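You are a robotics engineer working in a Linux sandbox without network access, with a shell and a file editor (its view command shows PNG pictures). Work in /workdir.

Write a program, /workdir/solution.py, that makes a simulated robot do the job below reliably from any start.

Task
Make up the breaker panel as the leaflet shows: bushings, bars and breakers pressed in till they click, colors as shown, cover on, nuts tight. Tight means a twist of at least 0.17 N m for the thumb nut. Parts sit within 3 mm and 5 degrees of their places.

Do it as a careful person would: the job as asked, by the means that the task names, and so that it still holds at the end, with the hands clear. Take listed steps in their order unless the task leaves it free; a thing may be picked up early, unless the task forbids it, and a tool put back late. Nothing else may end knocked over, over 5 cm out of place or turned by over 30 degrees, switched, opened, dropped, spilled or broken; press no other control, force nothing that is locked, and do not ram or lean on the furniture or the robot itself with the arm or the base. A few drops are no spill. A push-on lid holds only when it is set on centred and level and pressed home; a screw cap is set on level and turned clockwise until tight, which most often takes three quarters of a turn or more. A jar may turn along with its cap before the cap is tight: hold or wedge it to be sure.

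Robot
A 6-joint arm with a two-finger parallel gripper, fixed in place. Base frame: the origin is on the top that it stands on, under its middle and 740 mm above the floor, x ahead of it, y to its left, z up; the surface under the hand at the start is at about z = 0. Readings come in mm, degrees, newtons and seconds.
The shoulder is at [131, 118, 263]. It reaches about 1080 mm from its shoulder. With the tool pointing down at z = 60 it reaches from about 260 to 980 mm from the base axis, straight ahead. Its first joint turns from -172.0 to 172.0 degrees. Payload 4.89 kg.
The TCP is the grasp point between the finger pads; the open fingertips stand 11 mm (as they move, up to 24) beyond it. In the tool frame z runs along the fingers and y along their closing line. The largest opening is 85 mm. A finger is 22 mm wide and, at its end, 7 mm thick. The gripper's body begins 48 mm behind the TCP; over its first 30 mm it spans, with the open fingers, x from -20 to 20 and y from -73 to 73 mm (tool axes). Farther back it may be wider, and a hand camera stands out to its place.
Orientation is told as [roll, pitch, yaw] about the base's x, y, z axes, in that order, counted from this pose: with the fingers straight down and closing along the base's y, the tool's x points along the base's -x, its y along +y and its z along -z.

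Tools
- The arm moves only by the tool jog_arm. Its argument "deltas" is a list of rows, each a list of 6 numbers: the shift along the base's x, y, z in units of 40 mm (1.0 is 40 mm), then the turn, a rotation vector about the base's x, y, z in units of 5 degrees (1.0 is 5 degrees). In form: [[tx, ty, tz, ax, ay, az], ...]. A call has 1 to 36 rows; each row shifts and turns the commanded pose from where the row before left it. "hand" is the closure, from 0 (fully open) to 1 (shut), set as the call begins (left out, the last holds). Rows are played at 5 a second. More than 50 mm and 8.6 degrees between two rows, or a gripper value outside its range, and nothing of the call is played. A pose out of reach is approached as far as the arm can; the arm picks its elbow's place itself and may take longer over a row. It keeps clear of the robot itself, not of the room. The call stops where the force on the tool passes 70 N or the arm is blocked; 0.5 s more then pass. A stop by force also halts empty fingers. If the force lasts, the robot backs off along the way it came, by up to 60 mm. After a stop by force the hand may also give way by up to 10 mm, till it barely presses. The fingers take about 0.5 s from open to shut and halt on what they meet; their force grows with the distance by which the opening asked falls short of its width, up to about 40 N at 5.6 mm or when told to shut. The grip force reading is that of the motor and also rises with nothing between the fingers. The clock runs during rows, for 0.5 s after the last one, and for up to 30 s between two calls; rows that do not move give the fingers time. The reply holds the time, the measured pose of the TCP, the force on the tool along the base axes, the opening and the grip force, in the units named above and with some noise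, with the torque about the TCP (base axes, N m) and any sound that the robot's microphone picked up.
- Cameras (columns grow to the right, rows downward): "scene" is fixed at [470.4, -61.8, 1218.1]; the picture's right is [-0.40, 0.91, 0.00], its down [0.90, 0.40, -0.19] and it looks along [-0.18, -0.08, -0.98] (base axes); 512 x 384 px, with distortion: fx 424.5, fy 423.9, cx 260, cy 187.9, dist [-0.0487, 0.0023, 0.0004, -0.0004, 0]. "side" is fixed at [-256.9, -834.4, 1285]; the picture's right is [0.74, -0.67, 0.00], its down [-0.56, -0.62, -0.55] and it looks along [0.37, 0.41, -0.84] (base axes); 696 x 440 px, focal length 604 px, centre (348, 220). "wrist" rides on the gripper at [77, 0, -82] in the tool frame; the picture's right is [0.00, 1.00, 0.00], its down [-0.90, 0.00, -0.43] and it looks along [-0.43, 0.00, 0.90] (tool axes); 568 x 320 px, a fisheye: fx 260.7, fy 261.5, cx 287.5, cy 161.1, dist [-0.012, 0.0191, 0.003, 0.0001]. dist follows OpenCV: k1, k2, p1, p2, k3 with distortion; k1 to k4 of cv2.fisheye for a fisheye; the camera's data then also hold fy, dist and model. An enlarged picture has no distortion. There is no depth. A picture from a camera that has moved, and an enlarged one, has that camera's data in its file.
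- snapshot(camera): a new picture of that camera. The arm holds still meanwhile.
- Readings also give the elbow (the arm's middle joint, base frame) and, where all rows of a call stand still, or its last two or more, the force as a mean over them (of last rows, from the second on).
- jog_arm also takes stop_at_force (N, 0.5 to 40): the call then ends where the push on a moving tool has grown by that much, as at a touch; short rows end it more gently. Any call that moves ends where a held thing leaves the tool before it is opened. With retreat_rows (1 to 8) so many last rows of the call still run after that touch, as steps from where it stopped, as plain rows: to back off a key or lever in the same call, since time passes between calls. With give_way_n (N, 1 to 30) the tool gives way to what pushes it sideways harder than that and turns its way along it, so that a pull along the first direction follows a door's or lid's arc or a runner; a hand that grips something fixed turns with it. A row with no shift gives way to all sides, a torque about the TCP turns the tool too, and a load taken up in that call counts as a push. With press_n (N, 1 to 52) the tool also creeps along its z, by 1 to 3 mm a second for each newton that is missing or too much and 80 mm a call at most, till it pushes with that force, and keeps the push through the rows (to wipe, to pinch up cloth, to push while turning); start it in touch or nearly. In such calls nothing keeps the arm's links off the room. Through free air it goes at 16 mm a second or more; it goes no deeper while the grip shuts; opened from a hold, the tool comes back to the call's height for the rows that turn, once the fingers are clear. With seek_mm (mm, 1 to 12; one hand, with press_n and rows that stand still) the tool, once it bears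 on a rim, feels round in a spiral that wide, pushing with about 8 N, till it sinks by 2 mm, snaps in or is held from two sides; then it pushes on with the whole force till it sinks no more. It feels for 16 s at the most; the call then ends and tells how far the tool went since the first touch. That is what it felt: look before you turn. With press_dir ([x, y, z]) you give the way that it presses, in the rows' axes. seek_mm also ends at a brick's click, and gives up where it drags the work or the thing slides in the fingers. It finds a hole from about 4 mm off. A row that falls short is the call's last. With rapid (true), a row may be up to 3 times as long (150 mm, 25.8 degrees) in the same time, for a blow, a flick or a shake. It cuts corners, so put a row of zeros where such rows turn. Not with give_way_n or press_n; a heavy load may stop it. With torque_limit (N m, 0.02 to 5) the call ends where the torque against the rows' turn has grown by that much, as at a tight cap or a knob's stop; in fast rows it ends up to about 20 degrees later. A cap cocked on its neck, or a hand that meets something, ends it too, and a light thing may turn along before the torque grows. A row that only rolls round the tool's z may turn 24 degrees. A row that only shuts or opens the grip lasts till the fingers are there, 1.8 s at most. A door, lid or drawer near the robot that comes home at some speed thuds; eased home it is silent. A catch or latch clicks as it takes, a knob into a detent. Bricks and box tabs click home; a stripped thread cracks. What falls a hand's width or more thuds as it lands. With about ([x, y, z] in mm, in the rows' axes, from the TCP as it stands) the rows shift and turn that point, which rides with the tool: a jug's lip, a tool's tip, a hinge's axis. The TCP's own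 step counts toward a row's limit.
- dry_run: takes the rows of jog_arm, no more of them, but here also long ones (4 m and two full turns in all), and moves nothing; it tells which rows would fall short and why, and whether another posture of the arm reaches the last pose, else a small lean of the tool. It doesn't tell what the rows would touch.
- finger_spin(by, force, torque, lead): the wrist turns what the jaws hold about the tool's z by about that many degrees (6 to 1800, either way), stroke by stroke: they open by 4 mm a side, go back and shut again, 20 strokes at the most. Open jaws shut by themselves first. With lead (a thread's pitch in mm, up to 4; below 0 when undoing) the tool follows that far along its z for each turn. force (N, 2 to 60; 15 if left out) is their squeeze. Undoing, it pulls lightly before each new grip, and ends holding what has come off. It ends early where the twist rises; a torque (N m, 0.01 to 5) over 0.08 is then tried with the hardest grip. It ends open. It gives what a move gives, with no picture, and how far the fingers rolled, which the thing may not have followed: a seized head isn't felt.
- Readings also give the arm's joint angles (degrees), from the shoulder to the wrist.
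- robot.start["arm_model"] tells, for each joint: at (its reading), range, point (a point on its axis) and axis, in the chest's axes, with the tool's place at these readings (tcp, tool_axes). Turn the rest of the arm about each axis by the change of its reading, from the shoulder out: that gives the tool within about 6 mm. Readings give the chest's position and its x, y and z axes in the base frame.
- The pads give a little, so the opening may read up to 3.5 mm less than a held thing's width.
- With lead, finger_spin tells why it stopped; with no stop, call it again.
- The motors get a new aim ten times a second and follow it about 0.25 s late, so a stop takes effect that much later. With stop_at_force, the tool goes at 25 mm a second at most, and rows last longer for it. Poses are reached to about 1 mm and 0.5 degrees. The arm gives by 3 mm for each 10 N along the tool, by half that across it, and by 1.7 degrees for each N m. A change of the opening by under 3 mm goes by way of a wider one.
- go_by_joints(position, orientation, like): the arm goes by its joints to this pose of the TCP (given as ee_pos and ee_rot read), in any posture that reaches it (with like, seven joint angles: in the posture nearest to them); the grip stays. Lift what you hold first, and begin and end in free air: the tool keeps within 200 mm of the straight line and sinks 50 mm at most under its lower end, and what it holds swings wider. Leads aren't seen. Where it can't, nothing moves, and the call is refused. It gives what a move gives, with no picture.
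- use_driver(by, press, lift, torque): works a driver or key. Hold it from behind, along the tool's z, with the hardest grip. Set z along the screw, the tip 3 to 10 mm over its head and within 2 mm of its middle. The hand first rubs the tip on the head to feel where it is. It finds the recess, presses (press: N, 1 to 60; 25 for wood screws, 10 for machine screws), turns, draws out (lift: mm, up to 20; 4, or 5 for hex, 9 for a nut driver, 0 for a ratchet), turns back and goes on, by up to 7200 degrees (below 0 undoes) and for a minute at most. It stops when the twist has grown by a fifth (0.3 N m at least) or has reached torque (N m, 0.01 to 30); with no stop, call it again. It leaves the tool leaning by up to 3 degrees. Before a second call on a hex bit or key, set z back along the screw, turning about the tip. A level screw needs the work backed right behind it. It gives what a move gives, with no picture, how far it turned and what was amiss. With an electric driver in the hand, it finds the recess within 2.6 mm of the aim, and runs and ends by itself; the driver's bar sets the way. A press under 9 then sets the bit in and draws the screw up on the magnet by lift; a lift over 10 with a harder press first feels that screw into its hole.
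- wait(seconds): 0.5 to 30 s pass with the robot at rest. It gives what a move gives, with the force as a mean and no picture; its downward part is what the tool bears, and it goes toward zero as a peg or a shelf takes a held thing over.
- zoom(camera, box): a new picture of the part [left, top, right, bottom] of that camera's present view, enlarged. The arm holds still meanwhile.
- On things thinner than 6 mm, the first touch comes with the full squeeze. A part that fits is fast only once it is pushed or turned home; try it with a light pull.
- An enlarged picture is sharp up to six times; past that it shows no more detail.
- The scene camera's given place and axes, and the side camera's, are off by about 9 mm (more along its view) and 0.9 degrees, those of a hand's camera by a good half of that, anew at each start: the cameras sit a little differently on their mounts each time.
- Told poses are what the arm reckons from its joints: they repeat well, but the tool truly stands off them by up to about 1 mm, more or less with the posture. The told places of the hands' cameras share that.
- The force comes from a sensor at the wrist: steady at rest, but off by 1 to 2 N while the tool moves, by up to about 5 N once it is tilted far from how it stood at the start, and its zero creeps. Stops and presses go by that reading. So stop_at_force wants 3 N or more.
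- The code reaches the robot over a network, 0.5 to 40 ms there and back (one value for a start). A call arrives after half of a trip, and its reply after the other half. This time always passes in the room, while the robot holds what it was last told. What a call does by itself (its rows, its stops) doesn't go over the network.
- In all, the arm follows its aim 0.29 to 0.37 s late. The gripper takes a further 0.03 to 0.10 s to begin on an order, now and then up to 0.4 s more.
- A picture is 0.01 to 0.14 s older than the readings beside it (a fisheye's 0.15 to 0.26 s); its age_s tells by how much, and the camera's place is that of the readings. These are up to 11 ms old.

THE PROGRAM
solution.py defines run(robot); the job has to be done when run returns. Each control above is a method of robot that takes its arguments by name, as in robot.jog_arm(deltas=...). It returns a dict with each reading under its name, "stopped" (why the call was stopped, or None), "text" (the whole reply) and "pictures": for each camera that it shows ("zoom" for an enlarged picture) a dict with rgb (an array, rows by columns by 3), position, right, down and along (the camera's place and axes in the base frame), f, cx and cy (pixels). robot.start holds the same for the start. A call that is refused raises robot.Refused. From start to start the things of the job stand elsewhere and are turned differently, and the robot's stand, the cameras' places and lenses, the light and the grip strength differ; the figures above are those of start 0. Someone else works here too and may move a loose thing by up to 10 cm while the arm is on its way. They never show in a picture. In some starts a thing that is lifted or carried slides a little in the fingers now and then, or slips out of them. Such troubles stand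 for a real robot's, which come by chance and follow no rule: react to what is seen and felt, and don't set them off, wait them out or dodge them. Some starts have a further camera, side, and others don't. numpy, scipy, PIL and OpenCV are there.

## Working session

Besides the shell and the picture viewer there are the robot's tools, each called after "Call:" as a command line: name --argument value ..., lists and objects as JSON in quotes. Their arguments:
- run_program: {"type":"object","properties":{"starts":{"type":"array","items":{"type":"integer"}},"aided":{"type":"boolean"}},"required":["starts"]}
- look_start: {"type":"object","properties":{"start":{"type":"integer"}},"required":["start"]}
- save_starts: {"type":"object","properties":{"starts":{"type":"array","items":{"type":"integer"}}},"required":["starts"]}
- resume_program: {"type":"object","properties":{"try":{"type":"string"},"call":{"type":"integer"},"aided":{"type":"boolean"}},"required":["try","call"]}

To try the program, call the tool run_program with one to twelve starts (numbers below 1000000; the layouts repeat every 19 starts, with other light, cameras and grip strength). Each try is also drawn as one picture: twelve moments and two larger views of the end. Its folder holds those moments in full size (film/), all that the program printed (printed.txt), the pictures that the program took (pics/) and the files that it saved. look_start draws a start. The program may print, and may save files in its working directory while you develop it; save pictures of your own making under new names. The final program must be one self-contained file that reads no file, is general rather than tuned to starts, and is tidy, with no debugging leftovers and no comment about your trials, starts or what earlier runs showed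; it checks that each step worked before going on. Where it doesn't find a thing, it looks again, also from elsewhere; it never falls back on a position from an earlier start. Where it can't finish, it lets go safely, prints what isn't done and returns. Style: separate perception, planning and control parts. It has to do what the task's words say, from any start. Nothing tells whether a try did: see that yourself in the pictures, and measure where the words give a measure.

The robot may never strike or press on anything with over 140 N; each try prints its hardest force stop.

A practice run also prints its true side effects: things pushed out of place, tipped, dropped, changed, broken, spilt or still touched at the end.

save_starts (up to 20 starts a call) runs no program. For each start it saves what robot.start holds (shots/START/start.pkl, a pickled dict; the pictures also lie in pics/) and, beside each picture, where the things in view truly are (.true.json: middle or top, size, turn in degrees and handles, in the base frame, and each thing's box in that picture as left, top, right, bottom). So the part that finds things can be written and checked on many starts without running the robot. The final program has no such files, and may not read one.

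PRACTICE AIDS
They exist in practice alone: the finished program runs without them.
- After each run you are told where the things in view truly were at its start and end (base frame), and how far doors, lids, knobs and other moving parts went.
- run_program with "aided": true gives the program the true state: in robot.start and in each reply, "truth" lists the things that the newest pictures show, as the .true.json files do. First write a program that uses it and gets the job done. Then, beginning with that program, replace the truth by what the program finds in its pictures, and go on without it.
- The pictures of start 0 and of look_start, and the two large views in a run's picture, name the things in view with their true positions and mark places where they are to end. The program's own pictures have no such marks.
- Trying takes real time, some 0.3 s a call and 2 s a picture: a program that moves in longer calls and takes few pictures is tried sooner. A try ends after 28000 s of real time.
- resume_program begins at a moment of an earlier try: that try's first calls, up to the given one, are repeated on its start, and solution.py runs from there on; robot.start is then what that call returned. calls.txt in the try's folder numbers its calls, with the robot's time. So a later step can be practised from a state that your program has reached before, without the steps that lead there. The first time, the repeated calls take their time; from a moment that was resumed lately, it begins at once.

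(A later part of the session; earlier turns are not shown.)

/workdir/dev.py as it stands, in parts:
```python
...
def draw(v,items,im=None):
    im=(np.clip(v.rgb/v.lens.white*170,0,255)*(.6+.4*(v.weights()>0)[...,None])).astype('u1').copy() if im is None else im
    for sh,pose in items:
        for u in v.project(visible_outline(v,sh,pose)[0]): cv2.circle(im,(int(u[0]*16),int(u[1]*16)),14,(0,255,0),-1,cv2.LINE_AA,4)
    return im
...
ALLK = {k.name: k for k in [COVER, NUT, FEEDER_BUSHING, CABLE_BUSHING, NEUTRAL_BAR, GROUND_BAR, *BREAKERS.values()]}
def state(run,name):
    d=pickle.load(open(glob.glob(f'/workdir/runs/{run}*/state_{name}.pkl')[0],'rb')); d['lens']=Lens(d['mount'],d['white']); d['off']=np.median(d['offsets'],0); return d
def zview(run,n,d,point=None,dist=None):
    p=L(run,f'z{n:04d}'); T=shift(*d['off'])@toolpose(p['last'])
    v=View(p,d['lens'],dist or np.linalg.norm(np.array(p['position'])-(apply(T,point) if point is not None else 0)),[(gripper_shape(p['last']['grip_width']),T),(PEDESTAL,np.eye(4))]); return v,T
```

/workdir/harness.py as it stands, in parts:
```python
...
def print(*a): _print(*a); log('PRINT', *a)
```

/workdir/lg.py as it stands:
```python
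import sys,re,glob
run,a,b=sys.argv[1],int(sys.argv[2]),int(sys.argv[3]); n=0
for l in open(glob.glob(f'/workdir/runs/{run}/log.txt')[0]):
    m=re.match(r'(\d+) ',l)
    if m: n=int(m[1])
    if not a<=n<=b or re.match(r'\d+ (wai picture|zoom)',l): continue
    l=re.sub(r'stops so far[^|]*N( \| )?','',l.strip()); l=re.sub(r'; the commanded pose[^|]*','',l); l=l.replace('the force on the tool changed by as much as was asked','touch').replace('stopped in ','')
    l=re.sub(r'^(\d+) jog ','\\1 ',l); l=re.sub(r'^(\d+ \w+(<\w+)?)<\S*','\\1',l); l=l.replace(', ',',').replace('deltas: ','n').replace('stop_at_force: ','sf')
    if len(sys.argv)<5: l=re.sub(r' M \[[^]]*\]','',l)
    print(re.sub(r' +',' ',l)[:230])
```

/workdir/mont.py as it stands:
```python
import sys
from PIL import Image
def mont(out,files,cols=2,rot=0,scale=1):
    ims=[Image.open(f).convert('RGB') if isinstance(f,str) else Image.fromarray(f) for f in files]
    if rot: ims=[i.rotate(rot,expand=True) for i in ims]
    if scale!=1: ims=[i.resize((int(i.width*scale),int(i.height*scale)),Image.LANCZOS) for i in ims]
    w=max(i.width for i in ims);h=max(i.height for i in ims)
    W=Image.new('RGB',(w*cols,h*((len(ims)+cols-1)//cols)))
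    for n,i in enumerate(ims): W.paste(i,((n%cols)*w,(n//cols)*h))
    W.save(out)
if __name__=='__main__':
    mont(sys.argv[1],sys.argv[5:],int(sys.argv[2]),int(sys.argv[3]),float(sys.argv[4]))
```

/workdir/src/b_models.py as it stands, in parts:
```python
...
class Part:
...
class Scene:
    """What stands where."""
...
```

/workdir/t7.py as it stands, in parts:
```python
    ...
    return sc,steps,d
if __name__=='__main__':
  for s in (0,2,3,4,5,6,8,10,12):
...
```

Call:
run_program --starts '[24,25,26,27,28,29,30,31,32,33,34,35]' --aided true

```text
start 24: the program ran to its end; ended at 620 s after 352 calls; force stops 0; side effects: none; picture: runs/025_start24/film.png
truly, at the start (base frame, mm): panel cover middle [288.0, 198.0, 12.0], turned -85.0 degrees; feeder bushing middle [500.0, 277.0, 11.0], turned -118.0 degrees; cable bushing middle [497.0, 122.0, 11.0], turned -69.0 degrees; cable bushing middle [455.0, 193.0, 11.0], turned -88.0 degrees; cable bushing middle [571.0, 65.0, 11.0], turned -69.0 degrees; cable bushing middle [456.0, 42.0, 11.0], turned -57.0 degrees; neutral bar middle [105.0, -398.0, 11.0], turned -64.0 degrees; ground bar middle [179.0, -568.0, 11.0], turned -121.0 degrees; main breaker middle [383.0, -438.0, 37.0], turned -95.0 degrees; red breaker middle [509.0, -537.0, 37.0], turned -65.0 degrees; yellow breaker middle [284.0, -415.0, 37.0], turned -70.0 degrees; blue breaker middle [342.0, -684.0, 37.0], turned -66.0 degrees; white breaker middle [297.0, -518.0, 37.0], turned -90.0 degrees; yellow breaker middle [288.0, -595.0, 37.0], turned -85.0 degrees; green breaker middle [285.0, -474.0, 37.0], turned -90.0 degrees; blue breaker middle [406.0, -508.0, 37.0], turned -93.0 degrees
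truly, at the end (base frame, mm): panel cover middle [288.0, 198.0, 12.0], turned -85.0 degrees; feeder bushing middle [368.0, -75.0, 24.0], turned -141.0 degrees; cable bushing middle [368.0, -198.0, 24.0], turned -130.0 degrees; cable bushing middle [368.0, -256.0, 29.0], turned -149.0 degrees; cable bushing middle [571.0, 65.0, 11.0], turned -69.0 degrees; cable bushing middle [368.0, -140.0, 24.0], turned -43.0 degrees; neutral bar middle [217.0, -129.0, 39.0], turned -91.0 degrees; ground bar middle [180.0, -567.0, 11.0], turned -121.0 degrees; main breaker middle [281.0, -238.0, 63.0], turned 19.0 degrees; red breaker middle [509.0, -537.0, 37.0], turned -65.0 degrees; yellow breaker middle [284.0, -413.0, 37.0], turned -70.0 degrees; blue breaker middle [342.0, -684.0, 37.0], turned -66.0 degrees; white breaker middle [297.0, -518.0, 37.0], turned -90.0 degrees; yellow breaker middle [288.0, -595.0, 37.0], turned -85.0 degrees; green breaker middle [290.0, -475.0, 37.0], turned -90.0 degrees; blue breaker middle [406.0, -508.0, 37.0], turned -93.0 degrees
k 3 /workdir/runs/025_start24
DROP cable bushing panel [ 367. -260.] [([368.0, -256.0, 29.0], -149.0, 70)]
T the arm fell short by 22 mm and 0 degrees
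DROP main breaker panel [291. -88.] [([281.0, -238.0, 63.0], 19.0, 139)]
DROP green breaker table [ 227. -486.] [([290.0, -475.0, 37.0], -90.0, 0)]
DROP yellow breaker table [ 261. -373.] [([284.0, -413.0, 37.0], -70.0, 0)]
DROP ground bar table [ 184. -570.] [([180.0, -567.0, 11.0], -121.0, 0)]
DROP thumb nut table [519. 149.] []

start 25: the program ran to its end; ended at 642 s after 341 calls; force stops 0; side effects: none; picture: runs/025_start25/film.png
truly, at the start (base frame, mm): panel cover middle [276.0, 226.0, 12.0], turned -96.0 degrees; feeder bushing middle [536.0, 239.0, 11.0], turned -126.0 degrees; cable bushing middle [439.0, 258.0, 11.0], turned -100.0 degrees; cable bushing middle [501.0, 88.0, 11.0], turned -109.0 degrees; cable bushing middle [508.0, 33.0, 11.0], turned -85.0 degrees; cable bushing middle [445.0, 32.0, 11.0], turned -97.0 degrees; neutral bar middle [110.0, -387.0, 11.0], turned -104.0 degrees; ground bar middle [123.0, -555.0, 11.0], turned -126.0 degrees; main breaker middle [426.0, -405.0, 37.0], turned -82.0 degrees; red breaker middle [463.0, -649.0, 37.0], turned -114.0 degrees; yellow breaker middle [292.0, -427.0, 37.0], turned -96.0 degrees; blue breaker middle [312.0, -667.0, 37.0], turned -108.0 degrees; white breaker middle [296.0, -537.0, 37.0], turned -86.0 degrees; yellow breaker middle [284.0, -593.0, 37.0], turned -110.0 degrees; green breaker middle [269.0, -476.0, 37.0], turned -87.0 degrees; blue breaker middle [420.0, -473.0, 37.0], turned -101.0 degrees
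truly, at the end (base frame, mm): panel cover middle [276.0, 226.0, 12.0], turned -96.0 degrees; feeder bushing middle [368.0, -75.0, 24.0], turned -149.0 degrees; cable bushing middle [368.0, -314.0, 24.0], turned -174.0 degrees; cable bushing middle [368.0, -256.0, 24.0], turned -169.0 degrees; cable bushing middle [368.0, -198.0, 24.0], turned -130.0 degrees; cable bushing middle [368.0, -140.0, 24.0], turned -128.0 degrees; neutral bar middle [86.0, -457.0, 11.0], turned -103.0 degrees; ground bar middle [124.0, -556.0, 11.0], turned -127.0 degrees; main breaker middle [274.0, -88.0, 71.0], turned -112.0 degrees; red breaker middle [481.0, -651.0, 37.0], turned -116.0 degrees; yellow breaker middle [273.0, -228.0, 46.0], turned -180.0 degrees; blue breaker middle [312.0, -667.0, 37.0], turned -108.0 degrees; white breaker middle [296.0, -537.0, 37.0], turned -86.0 degrees; yellow breaker middle [284.0, -593.0, 37.0], turned -110.0 degrees; green breaker middle [269.0, -476.0, 37.0], turned -87.0 degrees; blue breaker middle [420.0, -473.0, 37.0], turned -101.0 degrees
k 5 /workdir/runs/025_start25
T the fingers missed the neutral bar
DROP main breaker panel [290. -78.] [([274.0, -88.0, 71.0], -112.0, 10)]
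DROP yellow breaker panel [ 299. -166.] [([273.0, -228.0, 46.0], -180.0, 97)]
DROP ground bar table [  93. -603.] [([124.0, -556.0, 11.0], -127.0, 0)]
DROP yellow breaker table [ 348. -520.] []
DROP red breaker table [ 405. -690.] [([481.0, -651.0, 37.0], -116.0, 0)]
DROP white breaker table [ 335. -560.] [([296.0, -537.0, 37.0], -86.0, 0)]

start 26: the program ran to its end; ended at 677 s after 359 calls; force stops 0; side effects: none; picture: runs/025_start26/film.png
truly, at the start (base frame, mm): panel cover middle [289.0, 208.0, 12.0], turned -93.0 degrees; feeder bushing middle [499.0, 255.0, 11.0], turned -101.0 degrees; cable bushing middle [439.0, 225.0, 11.0], turned -116.0 degrees; cable bushing middle [497.0, 86.0, 11.0], turned -74.0 degrees; cable bushing middle [468.0, 137.0, 11.0], turned -79.0 degrees; cable bushing middle [441.0, 71.0, 11.0], turned -113.0 degrees; neutral bar middle [117.0, -351.0, 11.0], turned -58.0 degrees; ground bar middle [106.0, -592.0, 11.0], turned -78.0 degrees; main breaker middle [412.0, -433.0, 37.0], turned -70.0 degrees; red breaker middle [387.0, -660.0, 37.0], turned -95.0 degrees; yellow breaker middle [269.0, -412.0, 37.0], turned -104.0 degrees; blue breaker middle [262.0, -664.0, 37.0], turned -91.0 degrees; white breaker middle [269.0, -536.0, 37.0], turned -90.0 degrees; yellow breaker middle [294.0, -595.0, 37.0], turned -99.0 degrees; green breaker middle [303.0, -475.0, 37.0], turned -75.0 degrees; blue breaker middle [411.0, -508.0, 37.0], turned -89.0 degrees
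truly, at the end (base frame, mm): panel cover middle [289.0, 208.0, 12.0], turned -93.0 degrees; feeder bushing middle [368.0, -75.0, 24.0], turned -128.0 degrees; cable bushing middle [368.0, -314.0, 24.0], turned -171.0 degrees; cable bushing middle [368.0, -256.0, 24.0], turned -59.0 degrees; cable bushing middle [368.0, -198.0, 24.0], turned -138.0 degrees; cable bushing middle [368.0, -140.0, 24.0], turned -159.0 degrees; neutral bar middle [232.0, -124.0, 39.0], turned -90.0 degrees; ground bar middle [106.0, -592.0, 11.0], turned -78.0 degrees; main breaker middle [350.0, -123.0, 64.0], turned -180.0 degrees; red breaker middle [451.0, -640.0, 37.0], turned -89.0 degrees; yellow breaker middle [292.0, -236.0, 50.0], turned 0.0 degrees; blue breaker middle [262.0, -664.0, 37.0], turned -91.0 degrees; white breaker middle [269.0, -536.0, 37.0], turned -90.0 degrees; yellow breaker middle [294.0, -595.0, 37.0], turned -99.0 degrees; green breaker middle [303.0, -475.0, 37.0], turned -75.0 degrees; blue breaker middle [409.0, -508.0, 37.0], turned -89.0 degrees
k 5 /workdir/runs/025_start26
DROP neutral bar panel [245. -97.] [([232.0, -124.0, 39.0], -90.0, 0)]
DROP main breaker panel [292. -49.] [([350.0, -123.0, 64.0], -180.0, 99)]
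DROP yellow breaker panel [ 327. -197.] [([292.0, -236.0, 50.0], 0.0, 91)]
DROP thumb nut table [603. 202.] []
DROP red breaker table [ 441. -612.] [([451.0, -640.0, 37.0], -89.0, 0)]
DROP ground bar table [ 156. -578.] [([106.0, -592.0, 11.0], -78.0, 0)]
DROP blue breaker table [ 401. -557.] [([409.0, -508.0, 37.0], -89.0, 0)]

start 27: the program ran to its end; ended at 777 s after 404 calls; force stops 0; side effects: none; picture: runs/025_start27/film.png
truly, at the start (base frame, mm): panel cover middle [252.0, 229.0, 12.0], turned -82.0 degrees; feeder bushing middle [471.0, 320.0, 11.0], turned -70.0 degrees; cable bushing middle [493.0, 164.0, 11.0], turned -105.0 degrees; cable bushing middle [413.0, 222.0, 11.0], turned -81.0 degrees; cable bushing middle [428.0, 129.0, 11.0], turned -80.0 degrees; cable bushing middle [440.0, 9.0, 11.0], turned -62.0 degrees; neutral bar middle [120.0, -426.0, 11.0], turned -77.0 degrees; ground bar middle [200.0, -586.0, 11.0], turned -92.0 degrees; main breaker middle [452.0, -419.0, 37.0], turned -67.0 degrees; red breaker middle [435.0, -644.0, 37.0], turned -84.0 degrees; yellow breaker middle [308.0, -404.0, 37.0], turned -91.0 degrees; blue breaker middle [261.0, -683.0, 37.0], turned -100.0 degrees; white breaker middle [301.0, -541.0, 37.0], turned -99.0 degrees; yellow breaker middle [312.0, -607.0, 37.0], turned -96.0 degrees; green breaker middle [292.0, -477.0, 37.0], turned -83.0 degrees; blue breaker middle [416.0, -499.0, 37.0], turned -82.0 degrees
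truly, at the end (base frame, mm): panel cover middle [252.0, 229.0, 12.0], turned -82.0 degrees; feeder bushing middle [368.0, -75.0, 24.0], turned -122.0 degrees; cable bushing middle [368.0, -256.0, 24.0], turned -135.0 degrees; cable bushing middle [368.0, -314.0, 24.0], turned -154.0 degrees; cable bushing middle [368.0, -198.0, 24.0], turned -139.0 degrees; cable bushing middle [368.0, -140.0, 24.0], turned -92.0 degrees; neutral bar middle [273.0, -154.0, 45.0], turned 3.0 degrees; ground bar middle [200.0, -586.0, 11.0], turned -92.0 degrees; main breaker middle [273.0, -73.0, 71.0], turned -106.0 degrees; red breaker middle [430.0, -645.0, 37.0], turned -86.0 degrees; yellow breaker middle [291.0, -202.0, 53.0], turned 0.0 degrees; blue breaker middle [261.0, -683.0, 37.0], turned -100.0 degrees; white breaker middle [301.0, -542.0, 37.0], turned -102.0 degrees; yellow breaker middle [312.0, -607.0, 37.0], turned -96.0 degrees; green breaker middle [288.0, -477.0, 37.0], turned -81.0 degrees; blue breaker middle [416.0, -498.0, 37.0], turned -79.0 degrees
k 5 /workdir/runs/025_start27
feeder bushing in hole 1: the fingers missed the feeder bushing
DROP neutral bar panel [ 225. -124.] [([297.0, -115.0, 47.0], -41.0, 136)]
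DROP main breaker panel [293. -68.] [([273.0, -73.0, 71.0], -106.0, 11)]
DROP yellow breaker panel [ 294. -183.] [([291.0, -202.0, 53.0], 0.0, 89)]
DROP green breaker table [ 345. -503.] [([288.0, -477.0, 37.0], -81.0, 0)]
DROP white breaker table [ 267. -583.] [([301.0, -542.0, 37.0], -102.0, 0)]
DROP blue breaker table [ 374. -475.] [([416.0, -498.0, 37.0], -79.0, 0)]
DROP red breaker table [ 447. -611.] [([430.0, -645.0, 37.0], -86.0, 0)]

start 28: the program ran to its end; ended at 759 s after 400 calls; force stops 0; side effects: none; picture: runs/025_start28/film.png
truly, at the start (base frame, mm): panel cover middle [263.0, 215.0, 12.0], turned -93.0 degrees; feeder bushing middle [531.0, 228.0, 11.0], turned -57.0 degrees; cable bushing middle [532.0, 162.0, 11.0], turned -91.0 degrees; cable bushing middle [582.0, 50.0, 11.0], turned -61.0 degrees; cable bushing middle [427.0, 124.0, 11.0], turned -78.0 degrees; cable bushing middle [477.0, 43.0, 11.0], turned -100.0 degrees; neutral bar middle [93.0, -378.0, 11.0], turned -97.0 degrees; ground bar middle [106.0, -520.0, 11.0], turned -101.0 degrees; main breaker middle [395.0, -443.0, 37.0], turned -92.0 degrees; red breaker middle [484.0, -644.0, 37.0], turned -86.0 degrees; yellow breaker middle [292.0, -426.0, 37.0], turned -85.0 degrees; blue breaker middle [361.0, -677.0, 37.0], turned -116.0 degrees; white breaker middle [275.0, -540.0, 37.0], turned -87.0 degrees; yellow breaker middle [262.0, -622.0, 37.0], turned -66.0 degrees; green breaker middle [264.0, -480.0, 37.0], turned -93.0 degrees; blue breaker middle [494.0, -496.0, 37.0], turned -72.0 degrees
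truly, at the end (base frame, mm): panel cover middle [263.0, 215.0, 12.0], turned -93.0 degrees; feeder bushing middle [368.0, -75.0, 24.0], turned -80.0 degrees; cable bushing middle [368.0, -256.0, 24.0], turned -151.0 degrees; cable bushing middle [368.0, -314.0, 24.0], turned -60.0 degrees; cable bushing middle [368.0, -198.0, 24.0], turned -137.0 degrees; cable bushing middle [368.0, -140.0, 24.0], turned -114.0 degrees; neutral bar middle [225.0, -118.0, 32.0], turned -90.0 degrees; ground bar middle [225.0, -257.0, 36.0], turned -90.0 degrees; main breaker middle [395.0, -443.0, 37.0], turned -92.0 degrees; red breaker middle [269.0, -128.0, 73.0], turned -128.0 degrees; yellow breaker middle [291.0, -425.0, 37.0], turned -82.0 degrees; blue breaker middle [361.0, -677.0, 37.0], turned -116.0 degrees; white breaker middle [272.0, -539.0, 37.0], turned -88.0 degrees; yellow breaker middle [262.0, -622.0, 37.0], turned -66.0 degrees; green breaker middle [264.0, -480.0, 37.0], turned -93.0 degrees; blue breaker middle [320.0, -205.0, 55.0], turned -149.0 degrees
k 6 /workdir/runs/025_start28
DROP ground bar panel [ 202. -241.] [([225.0, -257.0, 36.0], -90.0, 4)]
DROP red breaker panel [ 285. -143.] [([269.0, -130.0, 73.0], -125.0, 81)]
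DROP blue breaker panel [ 333. -205.] [([320.0, -205.0, 55.0], -149.0, 90)]
DROP yellow breaker table [ 267. -396.] [([291.0, -425.0, 37.0], -82.0, 0)]
DROP thumb nut table [553.  84.] []
DROP white breaker table [ 311. -587.] [([272.0, -539.0, 37.0], -88.0, 0)]
DROP thumb nut table [614. 120.] []

start 29: the program ran to its end; ended at 725 s after 380 calls; force stops 0; side effects: panel kit leaflet is still touched; picture: runs/025_start29/film.png
truly, at the start (base frame, mm): panel cover middle [276.0, 202.0, 12.0], turned -94.0 degrees; feeder bushing middle [521.0, 271.0, 11.0], turned -88.0 degrees; cable bushing middle [568.0, 162.0, 11.0], turned -91.0 degrees; cable bushing middle [503.0, 108.0, 11.0], turned -97.0 degrees; cable bushing middle [435.0, 87.0, 11.0], turned -93.0 degrees; cable bushing middle [446.0, 0.0, 11.0], turned -65.0 degrees; neutral bar middle [128.0, -396.0, 11.0], turned -90.0 degrees; ground bar middle [100.0, -594.0, 11.0], turned -60.0 degrees; main breaker middle [417.0, -413.0, 37.0], turned -72.0 degrees; red breaker middle [524.0, -508.0, 37.0], turned -85.0 degrees; yellow breaker middle [301.0, -422.0, 37.0], turned -94.0 degrees; blue breaker middle [330.0, -671.0, 37.0], turned -115.0 degrees; white breaker middle [275.0, -522.0, 37.0], turned -96.0 degrees; yellow breaker middle [283.0, -605.0, 37.0], turned -106.0 degrees; green breaker middle [301.0, -469.0, 37.0], turned -87.0 degrees; blue breaker middle [412.0, -488.0, 37.0], turned -96.0 degrees
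truly, at the end (base frame, mm): panel cover middle [276.0, 202.0, 12.0], turned -94.0 degrees; feeder bushing middle [368.0, -75.0, 24.0], turned -111.0 degrees; cable bushing middle [368.0, -314.0, 24.0], turned -165.0 degrees; cable bushing middle [368.0, -256.0, 24.0], turned -160.0 degrees; cable bushing middle [368.0, -198.0, 24.0], turned -137.0 degrees; cable bushing middle [368.0, -140.0, 24.0], turned -95.0 degrees; neutral bar middle [225.0, -118.0, 32.0], turned -90.0 degrees; ground bar middle [225.0, -262.0, 32.0], turned -90.0 degrees; main breaker middle [294.0, -76.0, 65.0], turned -90.0 degrees; red breaker middle [524.0, -508.0, 37.0], turned -85.0 degrees; yellow breaker middle [264.0, -199.0, 48.0], turned 0.0 degrees; blue breaker middle [330.0, -671.0, 37.0], turned -115.0 degrees; white breaker middle [277.0, -523.0, 37.0], turned -100.0 degrees; yellow breaker middle [283.0, -605.0, 37.0], turned -106.0 degrees; green breaker middle [301.0, -469.0, 37.0], turned -87.0 degrees; blue breaker middle [412.0, -488.0, 37.0], turned -96.0 degrees
k 7 /workdir/runs/025_start29
skip blue breaker in slot 6
DROP main breaker panel [300. -88.] [([294.0, -76.0, 65.0], -90.0, 0)]
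DROP yellow breaker panel [ 279. -172.] [([264.0, -198.0, 48.0], 0.0, 86)]
DROP yellow breaker panel [ 284. -219.] []
DROP white breaker table [ 219. -500.] [([277.0, -523.0, 37.0], -100.0, 0)]
DROP thumb nut table [483. 279.] []
T no station to look from
T no clear way for the arm

start 30: the program ran to its end; ended at 803 s after 422 calls; force stops 0; side effects: none; picture: runs/025_start30/film.png
truly, at the start (base frame, mm): panel cover middle [248.0, 211.0, 12.0], turned -81.0 degrees; feeder bushing middle [531.0, 299.0, 11.0], turned -119.0 degrees; cable bushing middle [417.0, 238.0, 11.0], turned -78.0 degrees; cable bushing middle [436.0, 159.0, 11.0], turned -88.0 degrees; cable bushing middle [529.0, 36.0, 11.0], turned -61.0 degrees; cable bushing middle [465.0, 66.0, 11.0], turned -95.0 degrees; neutral bar middle [85.0, -411.0, 11.0], turned -95.0 degrees; ground bar middle [182.0, -491.0, 11.0], turned -125.0 degrees; main breaker middle [425.0, -429.0, 37.0], turned -97.0 degrees; red breaker middle [492.0, -647.0, 37.0], turned -78.0 degrees; yellow breaker middle [297.0, -418.0, 37.0], turned -88.0 degrees; blue breaker middle [337.0, -649.0, 37.0], turned -81.0 degrees; white breaker middle [303.0, -525.0, 37.0], turned -87.0 degrees; yellow breaker middle [270.0, -586.0, 37.0], turned -101.0 degrees; green breaker middle [287.0, -479.0, 37.0], turned -89.0 degrees; blue breaker middle [460.0, -503.0, 37.0], turned -94.0 degrees
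truly, at the end (base frame, mm): panel cover middle [248.0, 211.0, 12.0], turned -81.0 degrees; feeder bushing middle [368.0, -75.0, 24.0], turned 173.0 degrees; cable bushing middle [368.0, -314.0, 24.0], turned -151.0 degrees; cable bushing middle [368.0, -256.0, 24.0], turned -135.0 degrees; cable bushing middle [368.0, -198.0, 24.0], turned -135.0 degrees; cable bushing middle [368.0, -140.0, 24.0], turned -139.0 degrees; neutral bar middle [225.0, -118.0, 32.0], turned -90.0 degrees; ground bar middle [225.0, -262.0, 32.0], turned -90.0 degrees; main breaker middle [294.0, -76.0, 64.0], turned -90.0 degrees; red breaker middle [264.0, -128.0, 74.0], turned -94.0 degrees; yellow breaker middle [250.0, -261.0, 89.0], turned -92.0 degrees; blue breaker middle [337.0, -649.0, 37.0], turned -81.0 degrees; white breaker middle [304.0, -523.0, 37.0], turned -90.0 degrees; yellow breaker middle [206.0, -555.0, 37.0], turned -100.0 degrees; green breaker middle [287.0, -479.0, 37.0], turned -89.0 degrees; blue breaker middle [296.0, -246.0, 51.0], turned 0.0 degrees
k 8 /workdir/runs/025_start30
DROP red breaker panel [ 301. -114.] [([264.0, -128.0, 74.0], -94.0, 72)]
DROP blue breaker panel [ 311. -209.] [([294.0, -246.0, 50.0], 0.0, 91)]
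DROP yellow breaker panel [ 290. -234.] [([250.0, -261.0, 89.0], -92.0, 29)]
DROP thumb nut table [508. 139.] []
DROP yellow breaker table [ 320. -613.] [([206.0, -555.0, 37.0], -100.0, 0)]
DROP white breaker table [ 294. -495.] [([304.0, -523.0, 37.0], -90.0, 0)]
DROP thumb nut table [643. 220.] []

start 31: the program ran to its end; ended at 822 s after 435 calls; force stops 0; side effects: none; picture: runs/025_start31/film.png
truly, at the start (base frame, mm): panel cover middle [255.0, 195.0, 12.0], turned -90.0 degrees; feeder bushing middle [552.0, 171.0, 11.0], turned -96.0 degrees; cable bushing middle [444.0, 251.0, 11.0], turned -83.0 degrees; cable bushing middle [495.0, 67.0, 11.0], turned -97.0 degrees; cable bushing middle [556.0, 55.0, 11.0], turned -96.0 degrees; cable bushing middle [425.0, 70.0, 11.0], turned -72.0 degrees; neutral bar middle [154.0, -394.0, 11.0], turned -67.0 degrees; ground bar middle [160.0, -628.0, 11.0], turned -122.0 degrees; main breaker middle [416.0, -435.0, 37.0], turned -102.0 degrees; red breaker middle [415.0, -649.0, 37.0], turned -96.0 degrees; yellow breaker middle [272.0, -398.0, 37.0], turned -91.0 degrees; blue breaker middle [292.0, -644.0, 37.0], turned -87.0 degrees; white breaker middle [270.0, -538.0, 37.0], turned -87.0 degrees; yellow breaker middle [308.0, -596.0, 37.0], turned -87.0 degrees; green breaker middle [271.0, -478.0, 37.0], turned -68.0 degrees; blue breaker middle [385.0, -508.0, 37.0], turned -87.0 degrees
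truly, at the end (base frame, mm): panel cover middle [257.0, 196.0, 12.0], turned -90.0 degrees; feeder bushing middle [368.0, -75.0, 24.0], turned -103.0 degrees; cable bushing middle [368.0, -314.0, 24.0], turned -156.0 degrees; cable bushing middle [368.0, -198.0, 24.0], turned -141.0 degrees; cable bushing middle [368.0, -256.0, 24.0], turned -140.0 degrees; cable bushing middle [368.0, -140.0, 24.0], turned -117.0 degrees; neutral bar middle [225.0, -118.0, 32.0], turned -90.0 degrees; ground bar middle [225.0, -262.0, 32.0], turned -90.0 degrees; main breaker middle [294.0, -76.0, 65.0], turned -90.0 degrees; red breaker middle [294.0, -126.0, 64.0], turned -90.0 degrees; yellow breaker middle [263.0, -268.0, 48.0], turned -180.0 degrees; blue breaker middle [292.0, -644.0, 37.0], turned -87.0 degrees; white breaker middle [309.0, -184.0, 65.0], turned -110.0 degrees; yellow breaker middle [308.0, -596.0, 37.0], turned -87.0 degrees; green breaker middle [352.0, -262.0, 52.0], turned 0.0 degrees; blue breaker middle [385.0, -508.0, 37.0], turned -87.0 degrees
k 9 /workdir/runs/025_start31
DROP yellow breaker panel [ 287. -165.] [([261.0, -269.0, 49.0], -175.0, 78)]
DROP white breaker panel [ 298. -185.] [([309.0, -183.0, 65.0], -114.0, 51)]
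DROP green breaker panel [ 249. -279.] [([352.0, -262.0, 52.0], 0.0, 87)]
DROP cover table [292. 202.] [([257.0, 196.0, 12.0], -90.0, 0)]
DROP thumb nut table [418. 133.] []
DROP yellow breaker table [ 565. -521.] []
T no station to look from

start 32: the program ran to its end; ended at 961 s after 509 calls; force stops 0; side effects: none; picture: runs/025_start32/film.png
truly, at the start (base frame, mm): panel cover middle [266.0, 198.0, 12.0], turned -77.0 degrees; feeder bushing middle [487.0, 278.0, 11.0], turned -95.0 degrees; cable bushing middle [528.0, 210.0, 11.0], turned -110.0 degrees; cable bushing middle [500.0, 152.0, 11.0], turned -63.0 degrees; cable bushing middle [467.0, 96.0, 11.0], turned -105.0 degrees; cable bushing middle [495.0, -42.0, 11.0], turned -57.0 degrees; neutral bar middle [63.0, -376.0, 11.0], turned -100.0 degrees; ground bar middle [189.0, -570.0, 11.0], turned -94.0 degrees; main breaker middle [404.0, -432.0, 37.0], turned -67.0 degrees; red breaker middle [414.0, -608.0, 37.0], turned -90.0 degrees; yellow breaker middle [300.0, -413.0, 37.0], turned -106.0 degrees; blue breaker middle [301.0, -645.0, 37.0], turned -112.0 degrees; white breaker middle [269.0, -535.0, 37.0], turned -102.0 degrees; yellow breaker middle [285.0, -587.0, 37.0], turned -90.0 degrees; green breaker middle [304.0, -467.0, 37.0], turned -87.0 degrees; blue breaker middle [400.0, -507.0, 37.0], turned -97.0 degrees
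truly, at the end (base frame, mm): panel cover middle [267.0, 197.0, 12.0], turned -77.0 degrees; feeder bushing middle [368.0, -75.0, 24.0], turned -161.0 degrees; cable bushing middle [368.0, -314.0, 24.0], turned 176.0 degrees; cable bushing middle [368.0, -256.0, 24.0], turned -122.0 degrees; cable bushing middle [368.0, -198.0, 24.0], turned -148.0 degrees; cable bushing middle [368.0, -140.0, 24.0], turned -132.0 degrees; neutral bar middle [225.0, -118.0, 32.0], turned -90.0 degrees; ground bar middle [225.0, -262.0, 32.0], turned -90.0 degrees; main breaker middle [294.0, -76.0, 64.0], turned -90.0 degrees; red breaker middle [294.0, -126.0, 64.0], turned -89.0 degrees; yellow breaker middle [294.0, -164.0, 64.0], turned -89.0 degrees; blue breaker middle [368.0, -694.0, 12.0], turned 161.0 degrees; white breaker middle [298.0, -279.0, 51.0], turned 0.0 degrees; yellow breaker middle [280.0, -534.0, 12.0], turned -80.0 degrees; green breaker middle [246.0, -213.0, 78.0], turned -150.0 degrees; blue breaker middle [294.0, -190.0, 64.0], turned -90.0 degrees
k 11 /workdir/runs/025_start32
cable bushing in hole 3: the fingers missed the cable bushing
DROP white breaker panel [ 340. -237.] [([291.0, -289.0, 50.0], 0.0, 90)]
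DROP green breaker panel [ 298. -228.] [([246.0, -213.0, 78.0], -150.0, 77)]
DROP yellow breaker panel [ 281. -303.] []
DROP blue breaker table [ 258. -633.] [([368.0, -694.0, 12.0], 161.0, 90)]
DROP yellow breaker table [ 281. -637.] [([280.0, -534.0, 12.0], -80.0, 90)]
DROP cover table [326. 186.] [([267.0, 197.0, 12.0], -77.0, 0)]
DROP thumb nut table [564.  49.] []

start 33: the program ran to its end; ended at 1021 s after 537 calls; force stops 0; side effects: none; picture: runs/025_start33/film.png
truly, at the start (base frame, mm): panel cover middle [259.0, 227.0, 12.0], turned -80.0 degrees; feeder bushing middle [548.0, 174.0, 11.0], turned -98.0 degrees; cable bushing middle [495.0, 197.0, 11.0], turned -95.0 degrees; cable bushing middle [546.0, 119.0, 11.0], turned -74.0 degrees; cable bushing middle [445.0, 103.0, 11.0], turned -84.0 degrees; cable bushing middle [447.0, -6.0, 11.0], turned -83.0 degrees; neutral bar middle [141.0, -455.0, 11.0], turned -93.0 degrees; ground bar middle [182.0, -581.0, 11.0], turned -119.0 degrees; main breaker middle [396.0, -411.0, 37.0], turned -88.0 degrees; red breaker middle [406.0, -666.0, 37.0], turned -109.0 degrees; yellow breaker middle [281.0, -424.0, 37.0], turned -106.0 degrees; blue breaker middle [305.0, -635.0, 37.0], turned -89.0 degrees; white breaker middle [285.0, -523.0, 37.0], turned -96.0 degrees; yellow breaker middle [273.0, -574.0, 37.0], turned -98.0 degrees; green breaker middle [285.0, -474.0, 37.0], turned -90.0 degrees; blue breaker middle [510.0, -488.0, 37.0], turned -74.0 degrees
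truly, at the end (base frame, mm): panel cover middle [291.0, 212.0, 12.0], turned -83.0 degrees; feeder bushing middle [368.0, -75.0, 24.0], turned -38.0 degrees; cable bushing middle [368.0, -314.0, 24.0], turned -170.0 degrees; cable bushing middle [368.0, -256.0, 24.0], turned -135.0 degrees; cable bushing middle [368.0, -198.0, 24.0], turned -99.0 degrees; cable bushing middle [368.0, -140.0, 24.0], turned -113.0 degrees; neutral bar middle [225.0, -118.0, 32.0], turned -90.0 degrees; ground bar middle [225.0, -262.0, 32.0], turned -90.0 degrees; main breaker middle [294.0, -76.0, 64.0], turned -90.0 degrees; red breaker middle [294.0, -126.0, 64.0], turned -90.0 degrees; yellow breaker middle [294.0, -164.0, 64.0], turned -90.0 degrees; blue breaker middle [294.0, -190.0, 64.0], turned -90.0 degrees; white breaker middle [294.0, -215.0, 64.0], turned -90.0 degrees; yellow breaker middle [294.0, -241.0, 64.0], turned -90.0 degrees; green breaker middle [255.0, -298.0, 50.0], turned -180.0 degrees; blue breaker middle [510.0, -488.0, 37.0], turned -71.0 degrees
k 13 /workdir/runs/025_start33
feeder bushing in hole 1: the fingers missed the feeder bushing
DROP green breaker panel [ 279. -263.] [([258.0, -316.0, 66.0], -118.0, 58)]
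DROP yellow breaker panel [ 285. -332.] []
DROP thumb nut panel [280. -69.] []
DROP thumb nut table [519.   6.] []
DROP blue breaker table [ 530. -501.] [([510.0, -488.0, 37.0], -71.0, 0)]
DROP cover table [344. 209.] [([291.0, 212.0, 12.0], -83.0, 0)]

start 34: the program ran to its end; ended at 3234 s after 1744 calls; force stops 0; side effects: none; picture: runs/025_start34/film.png
truly, at the start (base frame, mm): panel cover middle [278.0, 202.0, 12.0], turned -96.0 degrees; feeder bushing middle [561.0, 257.0, 11.0], turned -70.0 degrees; cable bushing middle [474.0, 212.0, 11.0], turned -122.0 degrees; cable bushing middle [490.0, 114.0, 11.0], turned -97.0 degrees; cable bushing middle [434.0, 130.0, 11.0], turned -87.0 degrees; cable bushing middle [452.0, 59.0, 11.0], turned -110.0 degrees; neutral bar middle [88.0, -386.0, 11.0], turned -93.0 degrees; ground bar middle [137.0, -582.0, 11.0], turned -92.0 degrees; main breaker middle [416.0, -435.0, 37.0], turned -79.0 degrees; red breaker middle [423.0, -644.0, 37.0], turned -96.0 degrees; yellow breaker middle [277.0, -427.0, 37.0], turned -98.0 degrees; blue breaker middle [286.0, -669.0, 37.0], turned -117.0 degrees; white breaker middle [301.0, -518.0, 37.0], turned -89.0 degrees; yellow breaker middle [314.0, -607.0, 37.0], turned -94.0 degrees; green breaker middle [285.0, -474.0, 37.0], turned -90.0 degrees; blue breaker middle [459.0, -507.0, 37.0], turned -89.0 degrees
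truly, at the end (base frame, mm): panel cover middle [322.0, -204.0, 115.0], turned -86.0 degrees; feeder bushing middle [368.0, -75.0, 24.0], turned -64.0 degrees; cable bushing middle [369.0, -314.0, 25.0], turned 162.0 degrees; cable bushing middle [368.0, -256.0, 24.0], turned -101.0 degrees; cable bushing middle [422.0, 112.0, 14.0], turned -178.0 degrees; cable bushing middle [368.0, -140.0, 24.0], turned -139.0 degrees; neutral bar middle [225.0, -118.0, 32.0], turned -90.0 degrees; ground bar middle [225.0, -262.0, 32.0], turned -90.0 degrees; main breaker middle [294.0, -76.0, 64.0], turned -90.0 degrees; red breaker middle [294.0, -127.0, 64.0], turned -90.0 degrees; yellow breaker middle [266.0, -273.0, 47.0], turned 180.0 degrees; blue breaker middle [341.0, -303.0, 78.0], turned -94.0 degrees; white breaker middle [294.0, -215.0, 64.0], turned -90.0 degrees; yellow breaker middle [419.0, -505.0, 12.0], turned -46.0 degrees; green breaker middle [233.0, -416.0, 12.0], turned 79.0 degrees; blue breaker middle [294.0, -190.0, 64.0], turned -90.0 degrees
w breaker in slot 8: skipped
green breaker in slot 9: the fingers missed the green breaker
green breaker in slot 9: the fingers missed the green breaker
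green breaker in slot 9: the fingers missed the green breaker
green breaker in slot 9: the fingers missed the green breaker
green breaker in slot 9: the fingers missed the green breaker
green breaker in slot 9: no clear way for the arm
green breaker in slot 9: the hand met something on its way down
green breaker in slot 9: the hand met something on its way down
freeing the hand: the green breaker slipped out of the fingers
green breaker in slot 9: the hand met something on its way down
green breaker in slot 9: the hand met something on its way down
green breaker in slot 9: the green breaker slipped out of the fingers
skip green breaker in slot 9
green breaker in slot 9: skipped
blue breaker in slot 10: the hand met something on its way down
blue breaker in slot 10: the hand met something on its way down
blue breaker in slot 10: the hand met something on its way down
blue breaker in slot 10: the hand met something on its way down
blue breaker in slot 10: the hand met something on its way down
blue breaker in slot 10: the hand met something on its way down
blue breaker in slot 10: the hand met something on its way down
blue breaker in slot 10: the hand met something on its way down
blue breaker in slot 10: the hand met something on its way down
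freeing the hand: the blue breaker slipped out of the fingers
skip blue breaker in slot 10
blue breaker in slot 10: skipped
yellow breaker in slot 11: the hand met something on its way down
yellow breaker in slot 11: the hand met something on its way down
yellow breaker in slot 11: the hand met something on its way down
yellow breaker in slot 11: the hand met something on its way down
yellow breaker in slot 11: the hand met something on its way down
yellow breaker in slot 11: the hand met something on its way down
yellow breaker in slot 11: the hand met something on its way down
yellow breaker in slot 11: the hand met something on its way down
yellow breaker in slot 11: the hand met something on its way down
yellow breaker in slot 11: the hand met something on its way down
yellow breaker in slot 11: the hand met something on its way down
freeing the hand: the yellow breaker slipped out of the fingers
skip yellow breaker in slot 11
yellow breaker in slot 11: skipped
DROP cover panel [ 364. -228.] [([322.0, -204.0, 115.0], -86.0, 7)]
DROP thumb nut table [572. 145.] []

start 35: the program ran to its end; ended at 1439 s after 741 calls; force stops 0; side effects: none; picture: runs/025_start35/film.png
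truly, at the start (base frame, mm): panel cover middle [271.0, 215.0, 12.0], turned -83.0 degrees; feeder bushing middle [550.0, 276.0, 11.0], turned -118.0 degrees; cable bushing middle [501.0, 174.0, 11.0], turned -70.0 degrees; cable bushing middle [436.0, 154.0, 11.0], turned -79.0 degrees; cable bushing middle [486.0, 96.0, 11.0], turned -110.0 degrees; cable bushing middle [431.0, 99.0, 11.0], turned -85.0 degrees; neutral bar middle [176.0, -466.0, 11.0], turned -93.0 degrees; ground bar middle [83.0, -496.0, 11.0], turned -126.0 degrees; main breaker middle [404.0, -438.0, 37.0], turned -82.0 degrees; red breaker middle [444.0, -640.0, 37.0], turned -119.0 degrees; yellow breaker middle [273.0, -421.0, 37.0], turned -92.0 degrees; blue breaker middle [288.0, -679.0, 37.0], turned -106.0 degrees; white breaker middle [262.0, -521.0, 37.0], turned -89.0 degrees; yellow breaker middle [274.0, -591.0, 37.0], turned -65.0 degrees; green breaker middle [286.0, -469.0, 37.0], turned -89.0 degrees; blue breaker middle [432.0, -511.0, 37.0], turned -83.0 degrees
truly, at the end (base frame, mm): panel cover middle [299.0, -191.0, 97.0], turned -90.0 degrees; feeder bushing middle [368.0, -75.0, 24.0], turned -126.0 degrees; cable bushing middle [368.0, -314.0, 24.0], turned -146.0 degrees; cable bushing middle [368.0, -256.0, 24.0], turned -138.0 degrees; neutral bar middle [225.0, -118.0, 32.0], turned -90.0 degrees; ground bar middle [225.0, -262.0, 32.0], turned -90.0 degrees; main breaker middle [294.0, -76.0, 64.0], turned -90.0 degrees; red breaker middle [294.0, -127.0, 64.0], turned -90.0 degrees; yellow breaker middle [294.0, -165.0, 64.0], turned -90.0 degrees; blue breaker middle [294.0, -292.0, 64.0], turned -90.0 degrees; white breaker middle [294.0, -215.0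, 64.0], turned -90.0 degrees; yellow breaker middle [294.0, -317.0, 64.0], turned -90.0 degrees; green breaker middle [294.0, -266.0, 64.0], turned -90.0 degrees; blue breaker middle [405.0, -472.0, 12.0], turned 77.0 degrees; yellow breaker middle [294.0, -241.0, 64.0], turned -90.0 degrees; thumb nut middle [314.0, -43.0, 96.0], turned -112.0 degrees
k 17 /workdir/runs/025_start35
ground bar in its seat: the ground bar slipped out of the fingers
blue breaker in slot 6: the blue breaker slipped out of the fingers
skip blue breaker in slot 6
blue breaker in slot 6: skipped
cover on the studs: it sits askew in the fingers
cover on the studs: it sits askew in the fingers
cover on the studs: it sits askew in the fingers
cover on the studs: it sits askew in the fingers
cover on the studs: it sits askew in the fingers
cover on the studs: it sits askew in the fingers
DROP thumb nut panel [312. -17.] []
T the thumb nut is no longer where it was
```

```bash
cd /workdir; grep -n "PRINT T \|out of reach\|stopped" runs/025_start29/log.txt | cut -c1-250 | grep -v "touch" | head; python lg.py 025_start29 368 380 | cut -c1-200; echo; grep -n -B3 "PRINT T " runs/025_start24/log.txt | cut -c1-330;  grep -n -B2 "PRINT T " runs/025_start31/log.txt | cut -c1-330
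```

```text
437:PRINT T no station to look from
440:PRINT T no clear way for the arm
INSPECT thumb nut [571. 84.7 8.4] up [0. 0. 1.] h 0 s 0.84 0.3s
369 move<lower {n2} t696 [573.4,90.0,123.1] [0.0,13.8,60.1] F [0.1,-0.7,0.2] w 40.3
370 touch {n24,sf7} t701 [574.0,90.3,33.7] [-0.2,14.2,60.1] F [0.1,-1.2,1.0] w 40.3
371 settle<lower {n1} t702 [573.7,90.3,32.9] [-0.2,14.2,60.1] F [0.2,-1.0,0.8] w 40.3
372 set_opening<grasp {n2,hand: 1.0} t703 [573.8,90.3,32.9] [-0.2,14.2,60.1] F [0.32,-1.19,1.04] w 22.4
373 touch<carry {n9,sf30} t706 [573.7,90.3,63.0] [-0.2,14.2,60.1] F [-0.1,-1.2,-0.7] w 22.4
374 travel<carry {n6} t708 [573.5,90.0,139.0] [-0.2,14.2,60.1] F [-0.1,-0.9,-0.4] w 22.4
375 drop {n3,hand: 0.68} t709 [598.7,37.6,162.5] [-0.1,16.2,56.9] F [-0.4,0.1,0.6] w 27.2 heard: thud
376 move<rise {n2} t710 [598.4,37.5,192.2] [-0.1,16.3,57.0] F [0.0,-0.4,-0.5] w 27.2
PRINT T no station to look from
377 set_opening<let_go {n2,hand: 0.61} t718 [598.4,37.5,192.2] [-0.1,16.2,56.9] F [-0.38,-0.96,0.0] w 33.3
378 touch<let_go {n7,sf12} t720 [598.7,37.5,212.9] [-0.1,16.3,57.0] F [0.0,-0.8,-1.4] w 33.3
PRINT T no clear way for the arm
379 set_opening<let_go {n2,hand: 0.54} t723 [598.7,37.5,212.9] [-0.2,15.8,57.0] F [0.26,-0.39,-0.53] w 39.0
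380 touch<let_go {n7,sf12} t725 [598.6,37.7,232.4] [-0.2,15.8,57.0] F [0.3,-1.1,-0.5] w 39.0

196-171 jog travel<carry<drop {deltas: 17} t328 [217.8, -128.8, 145.4] [0.2, 0.3, 90.3] F [0.5, -0.3, -0.3] M [0.02, 0.07, 0.0] w 8.8 
197-172 jog drop {deltas: 3, hand: 0.84} t329 [212.0, -123.2, 154.0] [-1.2, -0.6, 89.2] F [0.2, -0.9, 0.5] M [0.11, 0.04, 0.0] w 13.3 out of reach, approached as far as the arm can: row 2 (row 2: the arm would meet the robot's body; short by 11.0 mm and 2.0 degrees)
198-173 jog move<rise<drop {deltas: 2} t330 [211.9, -123.2, 162.3] [-1.2, -0.6, 89.2] F [0.8, 0.1, -0.8] M [-0.04, 0.11, -0.02] w 13.3 out of reach, approached as far as the arm can: row 1 (row 1: the arm would meet the robot's body; short by 21.0 mm and 0.0 degrees)
199:PRINT T the arm fell short by 22 mm and 0 degrees
503-432 jog drop {deltas: 3, hand: 0.68} t813 [649.6, 23.8, 160.8] [2.4, 2.1, -19.1] F [-1.3, 0.2, -0.1] M [-0.04, -0.2, 0.01] w 27.2 heard: thud
504-433 jog move<rise<drop {deltas: 2} t814 [649.1, 24.3, 190.7] [2.3, 2.0, -19.1] F [-1.3, 0.5, -0.5] M [-0.06, -0.19, 0.0] w 27.2 
505:PRINT T no station to look from
```

```bash
cd /workdir; grep -a "PRINT\|STEP" runs/025_start34/log.txt | cut -c1-100 | uniq -c | head -48
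```

```text
      1 PRINT k 16 /workdir/runs/025_start34
      1 STEP 0
      1 STEP 1
      1 STEP 2
      1 PRINT cable bushing in hole 3: the cable bushing slipped out of the fingers
      1 PRINT skip cable bushing in hole 3
      1 PRINT cable bushing in hole 3: skipped
      1 STEP 3
      1 STEP 4
      1 STEP 5
      1 STEP 6
      1 PRINT ground bar in its seat: the fingers missed the ground bar
      1 PRINT ground bar in its seat: the ground bar slipped out of the fingers
      1 STEP 7
      1 STEP 8
      1 STEP 9
      1 PRINT yellow breaker in slot 5: the yellow breaker slipped out of the fingers
      1 PRINT skip yellow breaker in slot 5
      1 PRINT yellow breaker in slot 5: skipped
      1 STEP 10
      1 STEP 11
      1 STEP 12
      1 PRINT yellow breaker in slot 8: the hand met something on its way down
      1 PRINT yellow breaker in slot 8: the yellow breaker slipped out of the fingers
      2 PRINT yellow breaker in slot 8: the hand met something on its way down
      2 PRINT yellow breaker in slot 8: the yellow breaker slipped out of the fingers
      1 PRINT skip yellow breaker in slot 8
      1 PRINT yellow breaker in slot 8: skipped
      1 STEP 13
      5 PRINT green breaker in slot 9: the fingers missed the green breaker
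      1 PRINT green breaker in slot 9: no clear way for the arm
      2 PRINT green breaker in slot 9: the hand met something on its way down
      1 PRINT freeing the hand: the green breaker slipped out of the fingers
      2 PRINT green breaker in slot 9: the hand met something on its way down
      1 PRINT green breaker in slot 9: the green breaker slipped out of the fingers
      1 PRINT skip green breaker in slot 9
      1 PRINT green breaker in slot 9: skipped
      1 STEP 14
      9 PRINT blue breaker in slot 10: the hand met something on its way down
      1 PRINT freeing the hand: the blue breaker slipped out of the fingers
      1 PRINT skip blue breaker in slot 10
      1 PRINT blue breaker in slot 10: skipped
      1 STEP 15
     11 PRINT yellow breaker in slot 11: the hand met something on its way down
      1 PRINT freeing the hand: the yellow breaker slipped out of the fingers
      1 PRINT skip yellow breaker in slot 11
      1 PRINT yellow breaker in slot 11: skipped
      1 PRINT DROP cover panel [ 364. -228.] [([322.0, -204.0, 115.0], -86.0, 7)]
```

```bash
cd /workdir; cat > ds.py <<'E'
from dev import *
import os
def cases():
    out=[]
    for f in sorted(glob.glob('/workdir/runs/02[45]_start*/state_drop*.pkl')):
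        run=f.split('/')[-2]; name=f.split('state_')[1][:-4]; d=state(run,name); d['run']=run; d['name']=name
        zs=sorted(int(os.path.basename(z)[1:5]) for z in glob.glob(f'/workdir/runs/{run}/z*.pkl'))
        c0,c1,c2=d['calls']
        pick=lambda a,b:[n for n in zs if a<n<=b and (n+2 not in zs or n+2>b)]
        d['far'],d['near']=pick(c0,c1),pick(c1,c2); d['id']=run[-2:]+'.'+name[-1]; out.append(d)
    return out
def scene_of(d):
    sc=Scene(); sc.panel,sc.leaflet,sc.ground=d['panel'],d['leaflet'],d['ground']
    sc.loose=[Part(ALLK[n],p,s) for n,p,s in d['loose']]; sc.fitted=[Part(ALLK[n],p,s) for n,p,s in d['fitted']]; return sc
def views_of(d,which):
    out=[]
    for n in d[which]:
        v,T=zview(d['run'],n,d,dist=340 if which=='far' else 230); out.append(v)
    return out
if __name__=='__main__':
    C=[d for d in cases() if d['truth'] and (d['truth'][0]['tilt']>0 or d['truth'][0]['centre'][2] not in (11,12,37))]
    print(len(C),[d['id'] for d in C]); print(C[0]['truth'])
    ims=[]
    for d in C:
        if d['near']:
            v=views_of(d,'near')[0]; im=cv2.resize(draw(v,[]),(284,284),interpolation=cv2.INTER_AREA); cv2.putText(im,d['id'],(2,14),0,.5,(255,255,0),1); ims.append(im)
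    mont('v/a.png',ims,7)
E
python ds.py
```

```text
31 ['14.0', '14.2', '14.3', '14.5', '24.0', '24.2', '25.1', '25.2', '26.0', '26.1', '26.2', '27.0', '27.1', '27.2', '28.0', '28.1', '28.2', '29.0', '29.1', '30.0', '30.1', '30.2', '31.0', '31.1', '31.2', '32.0', '32.1', '32.3', '32.4', '33.0', '34.0']
[{'name': 'cable bushing', 'centre': [385.0, -247.0, 32.0], 'size': [28.0, 28.0, 22.0], 'yaw': -162.0, 'tilt': 0, 'foot_top_z': [21.0, 43.0]}]
```

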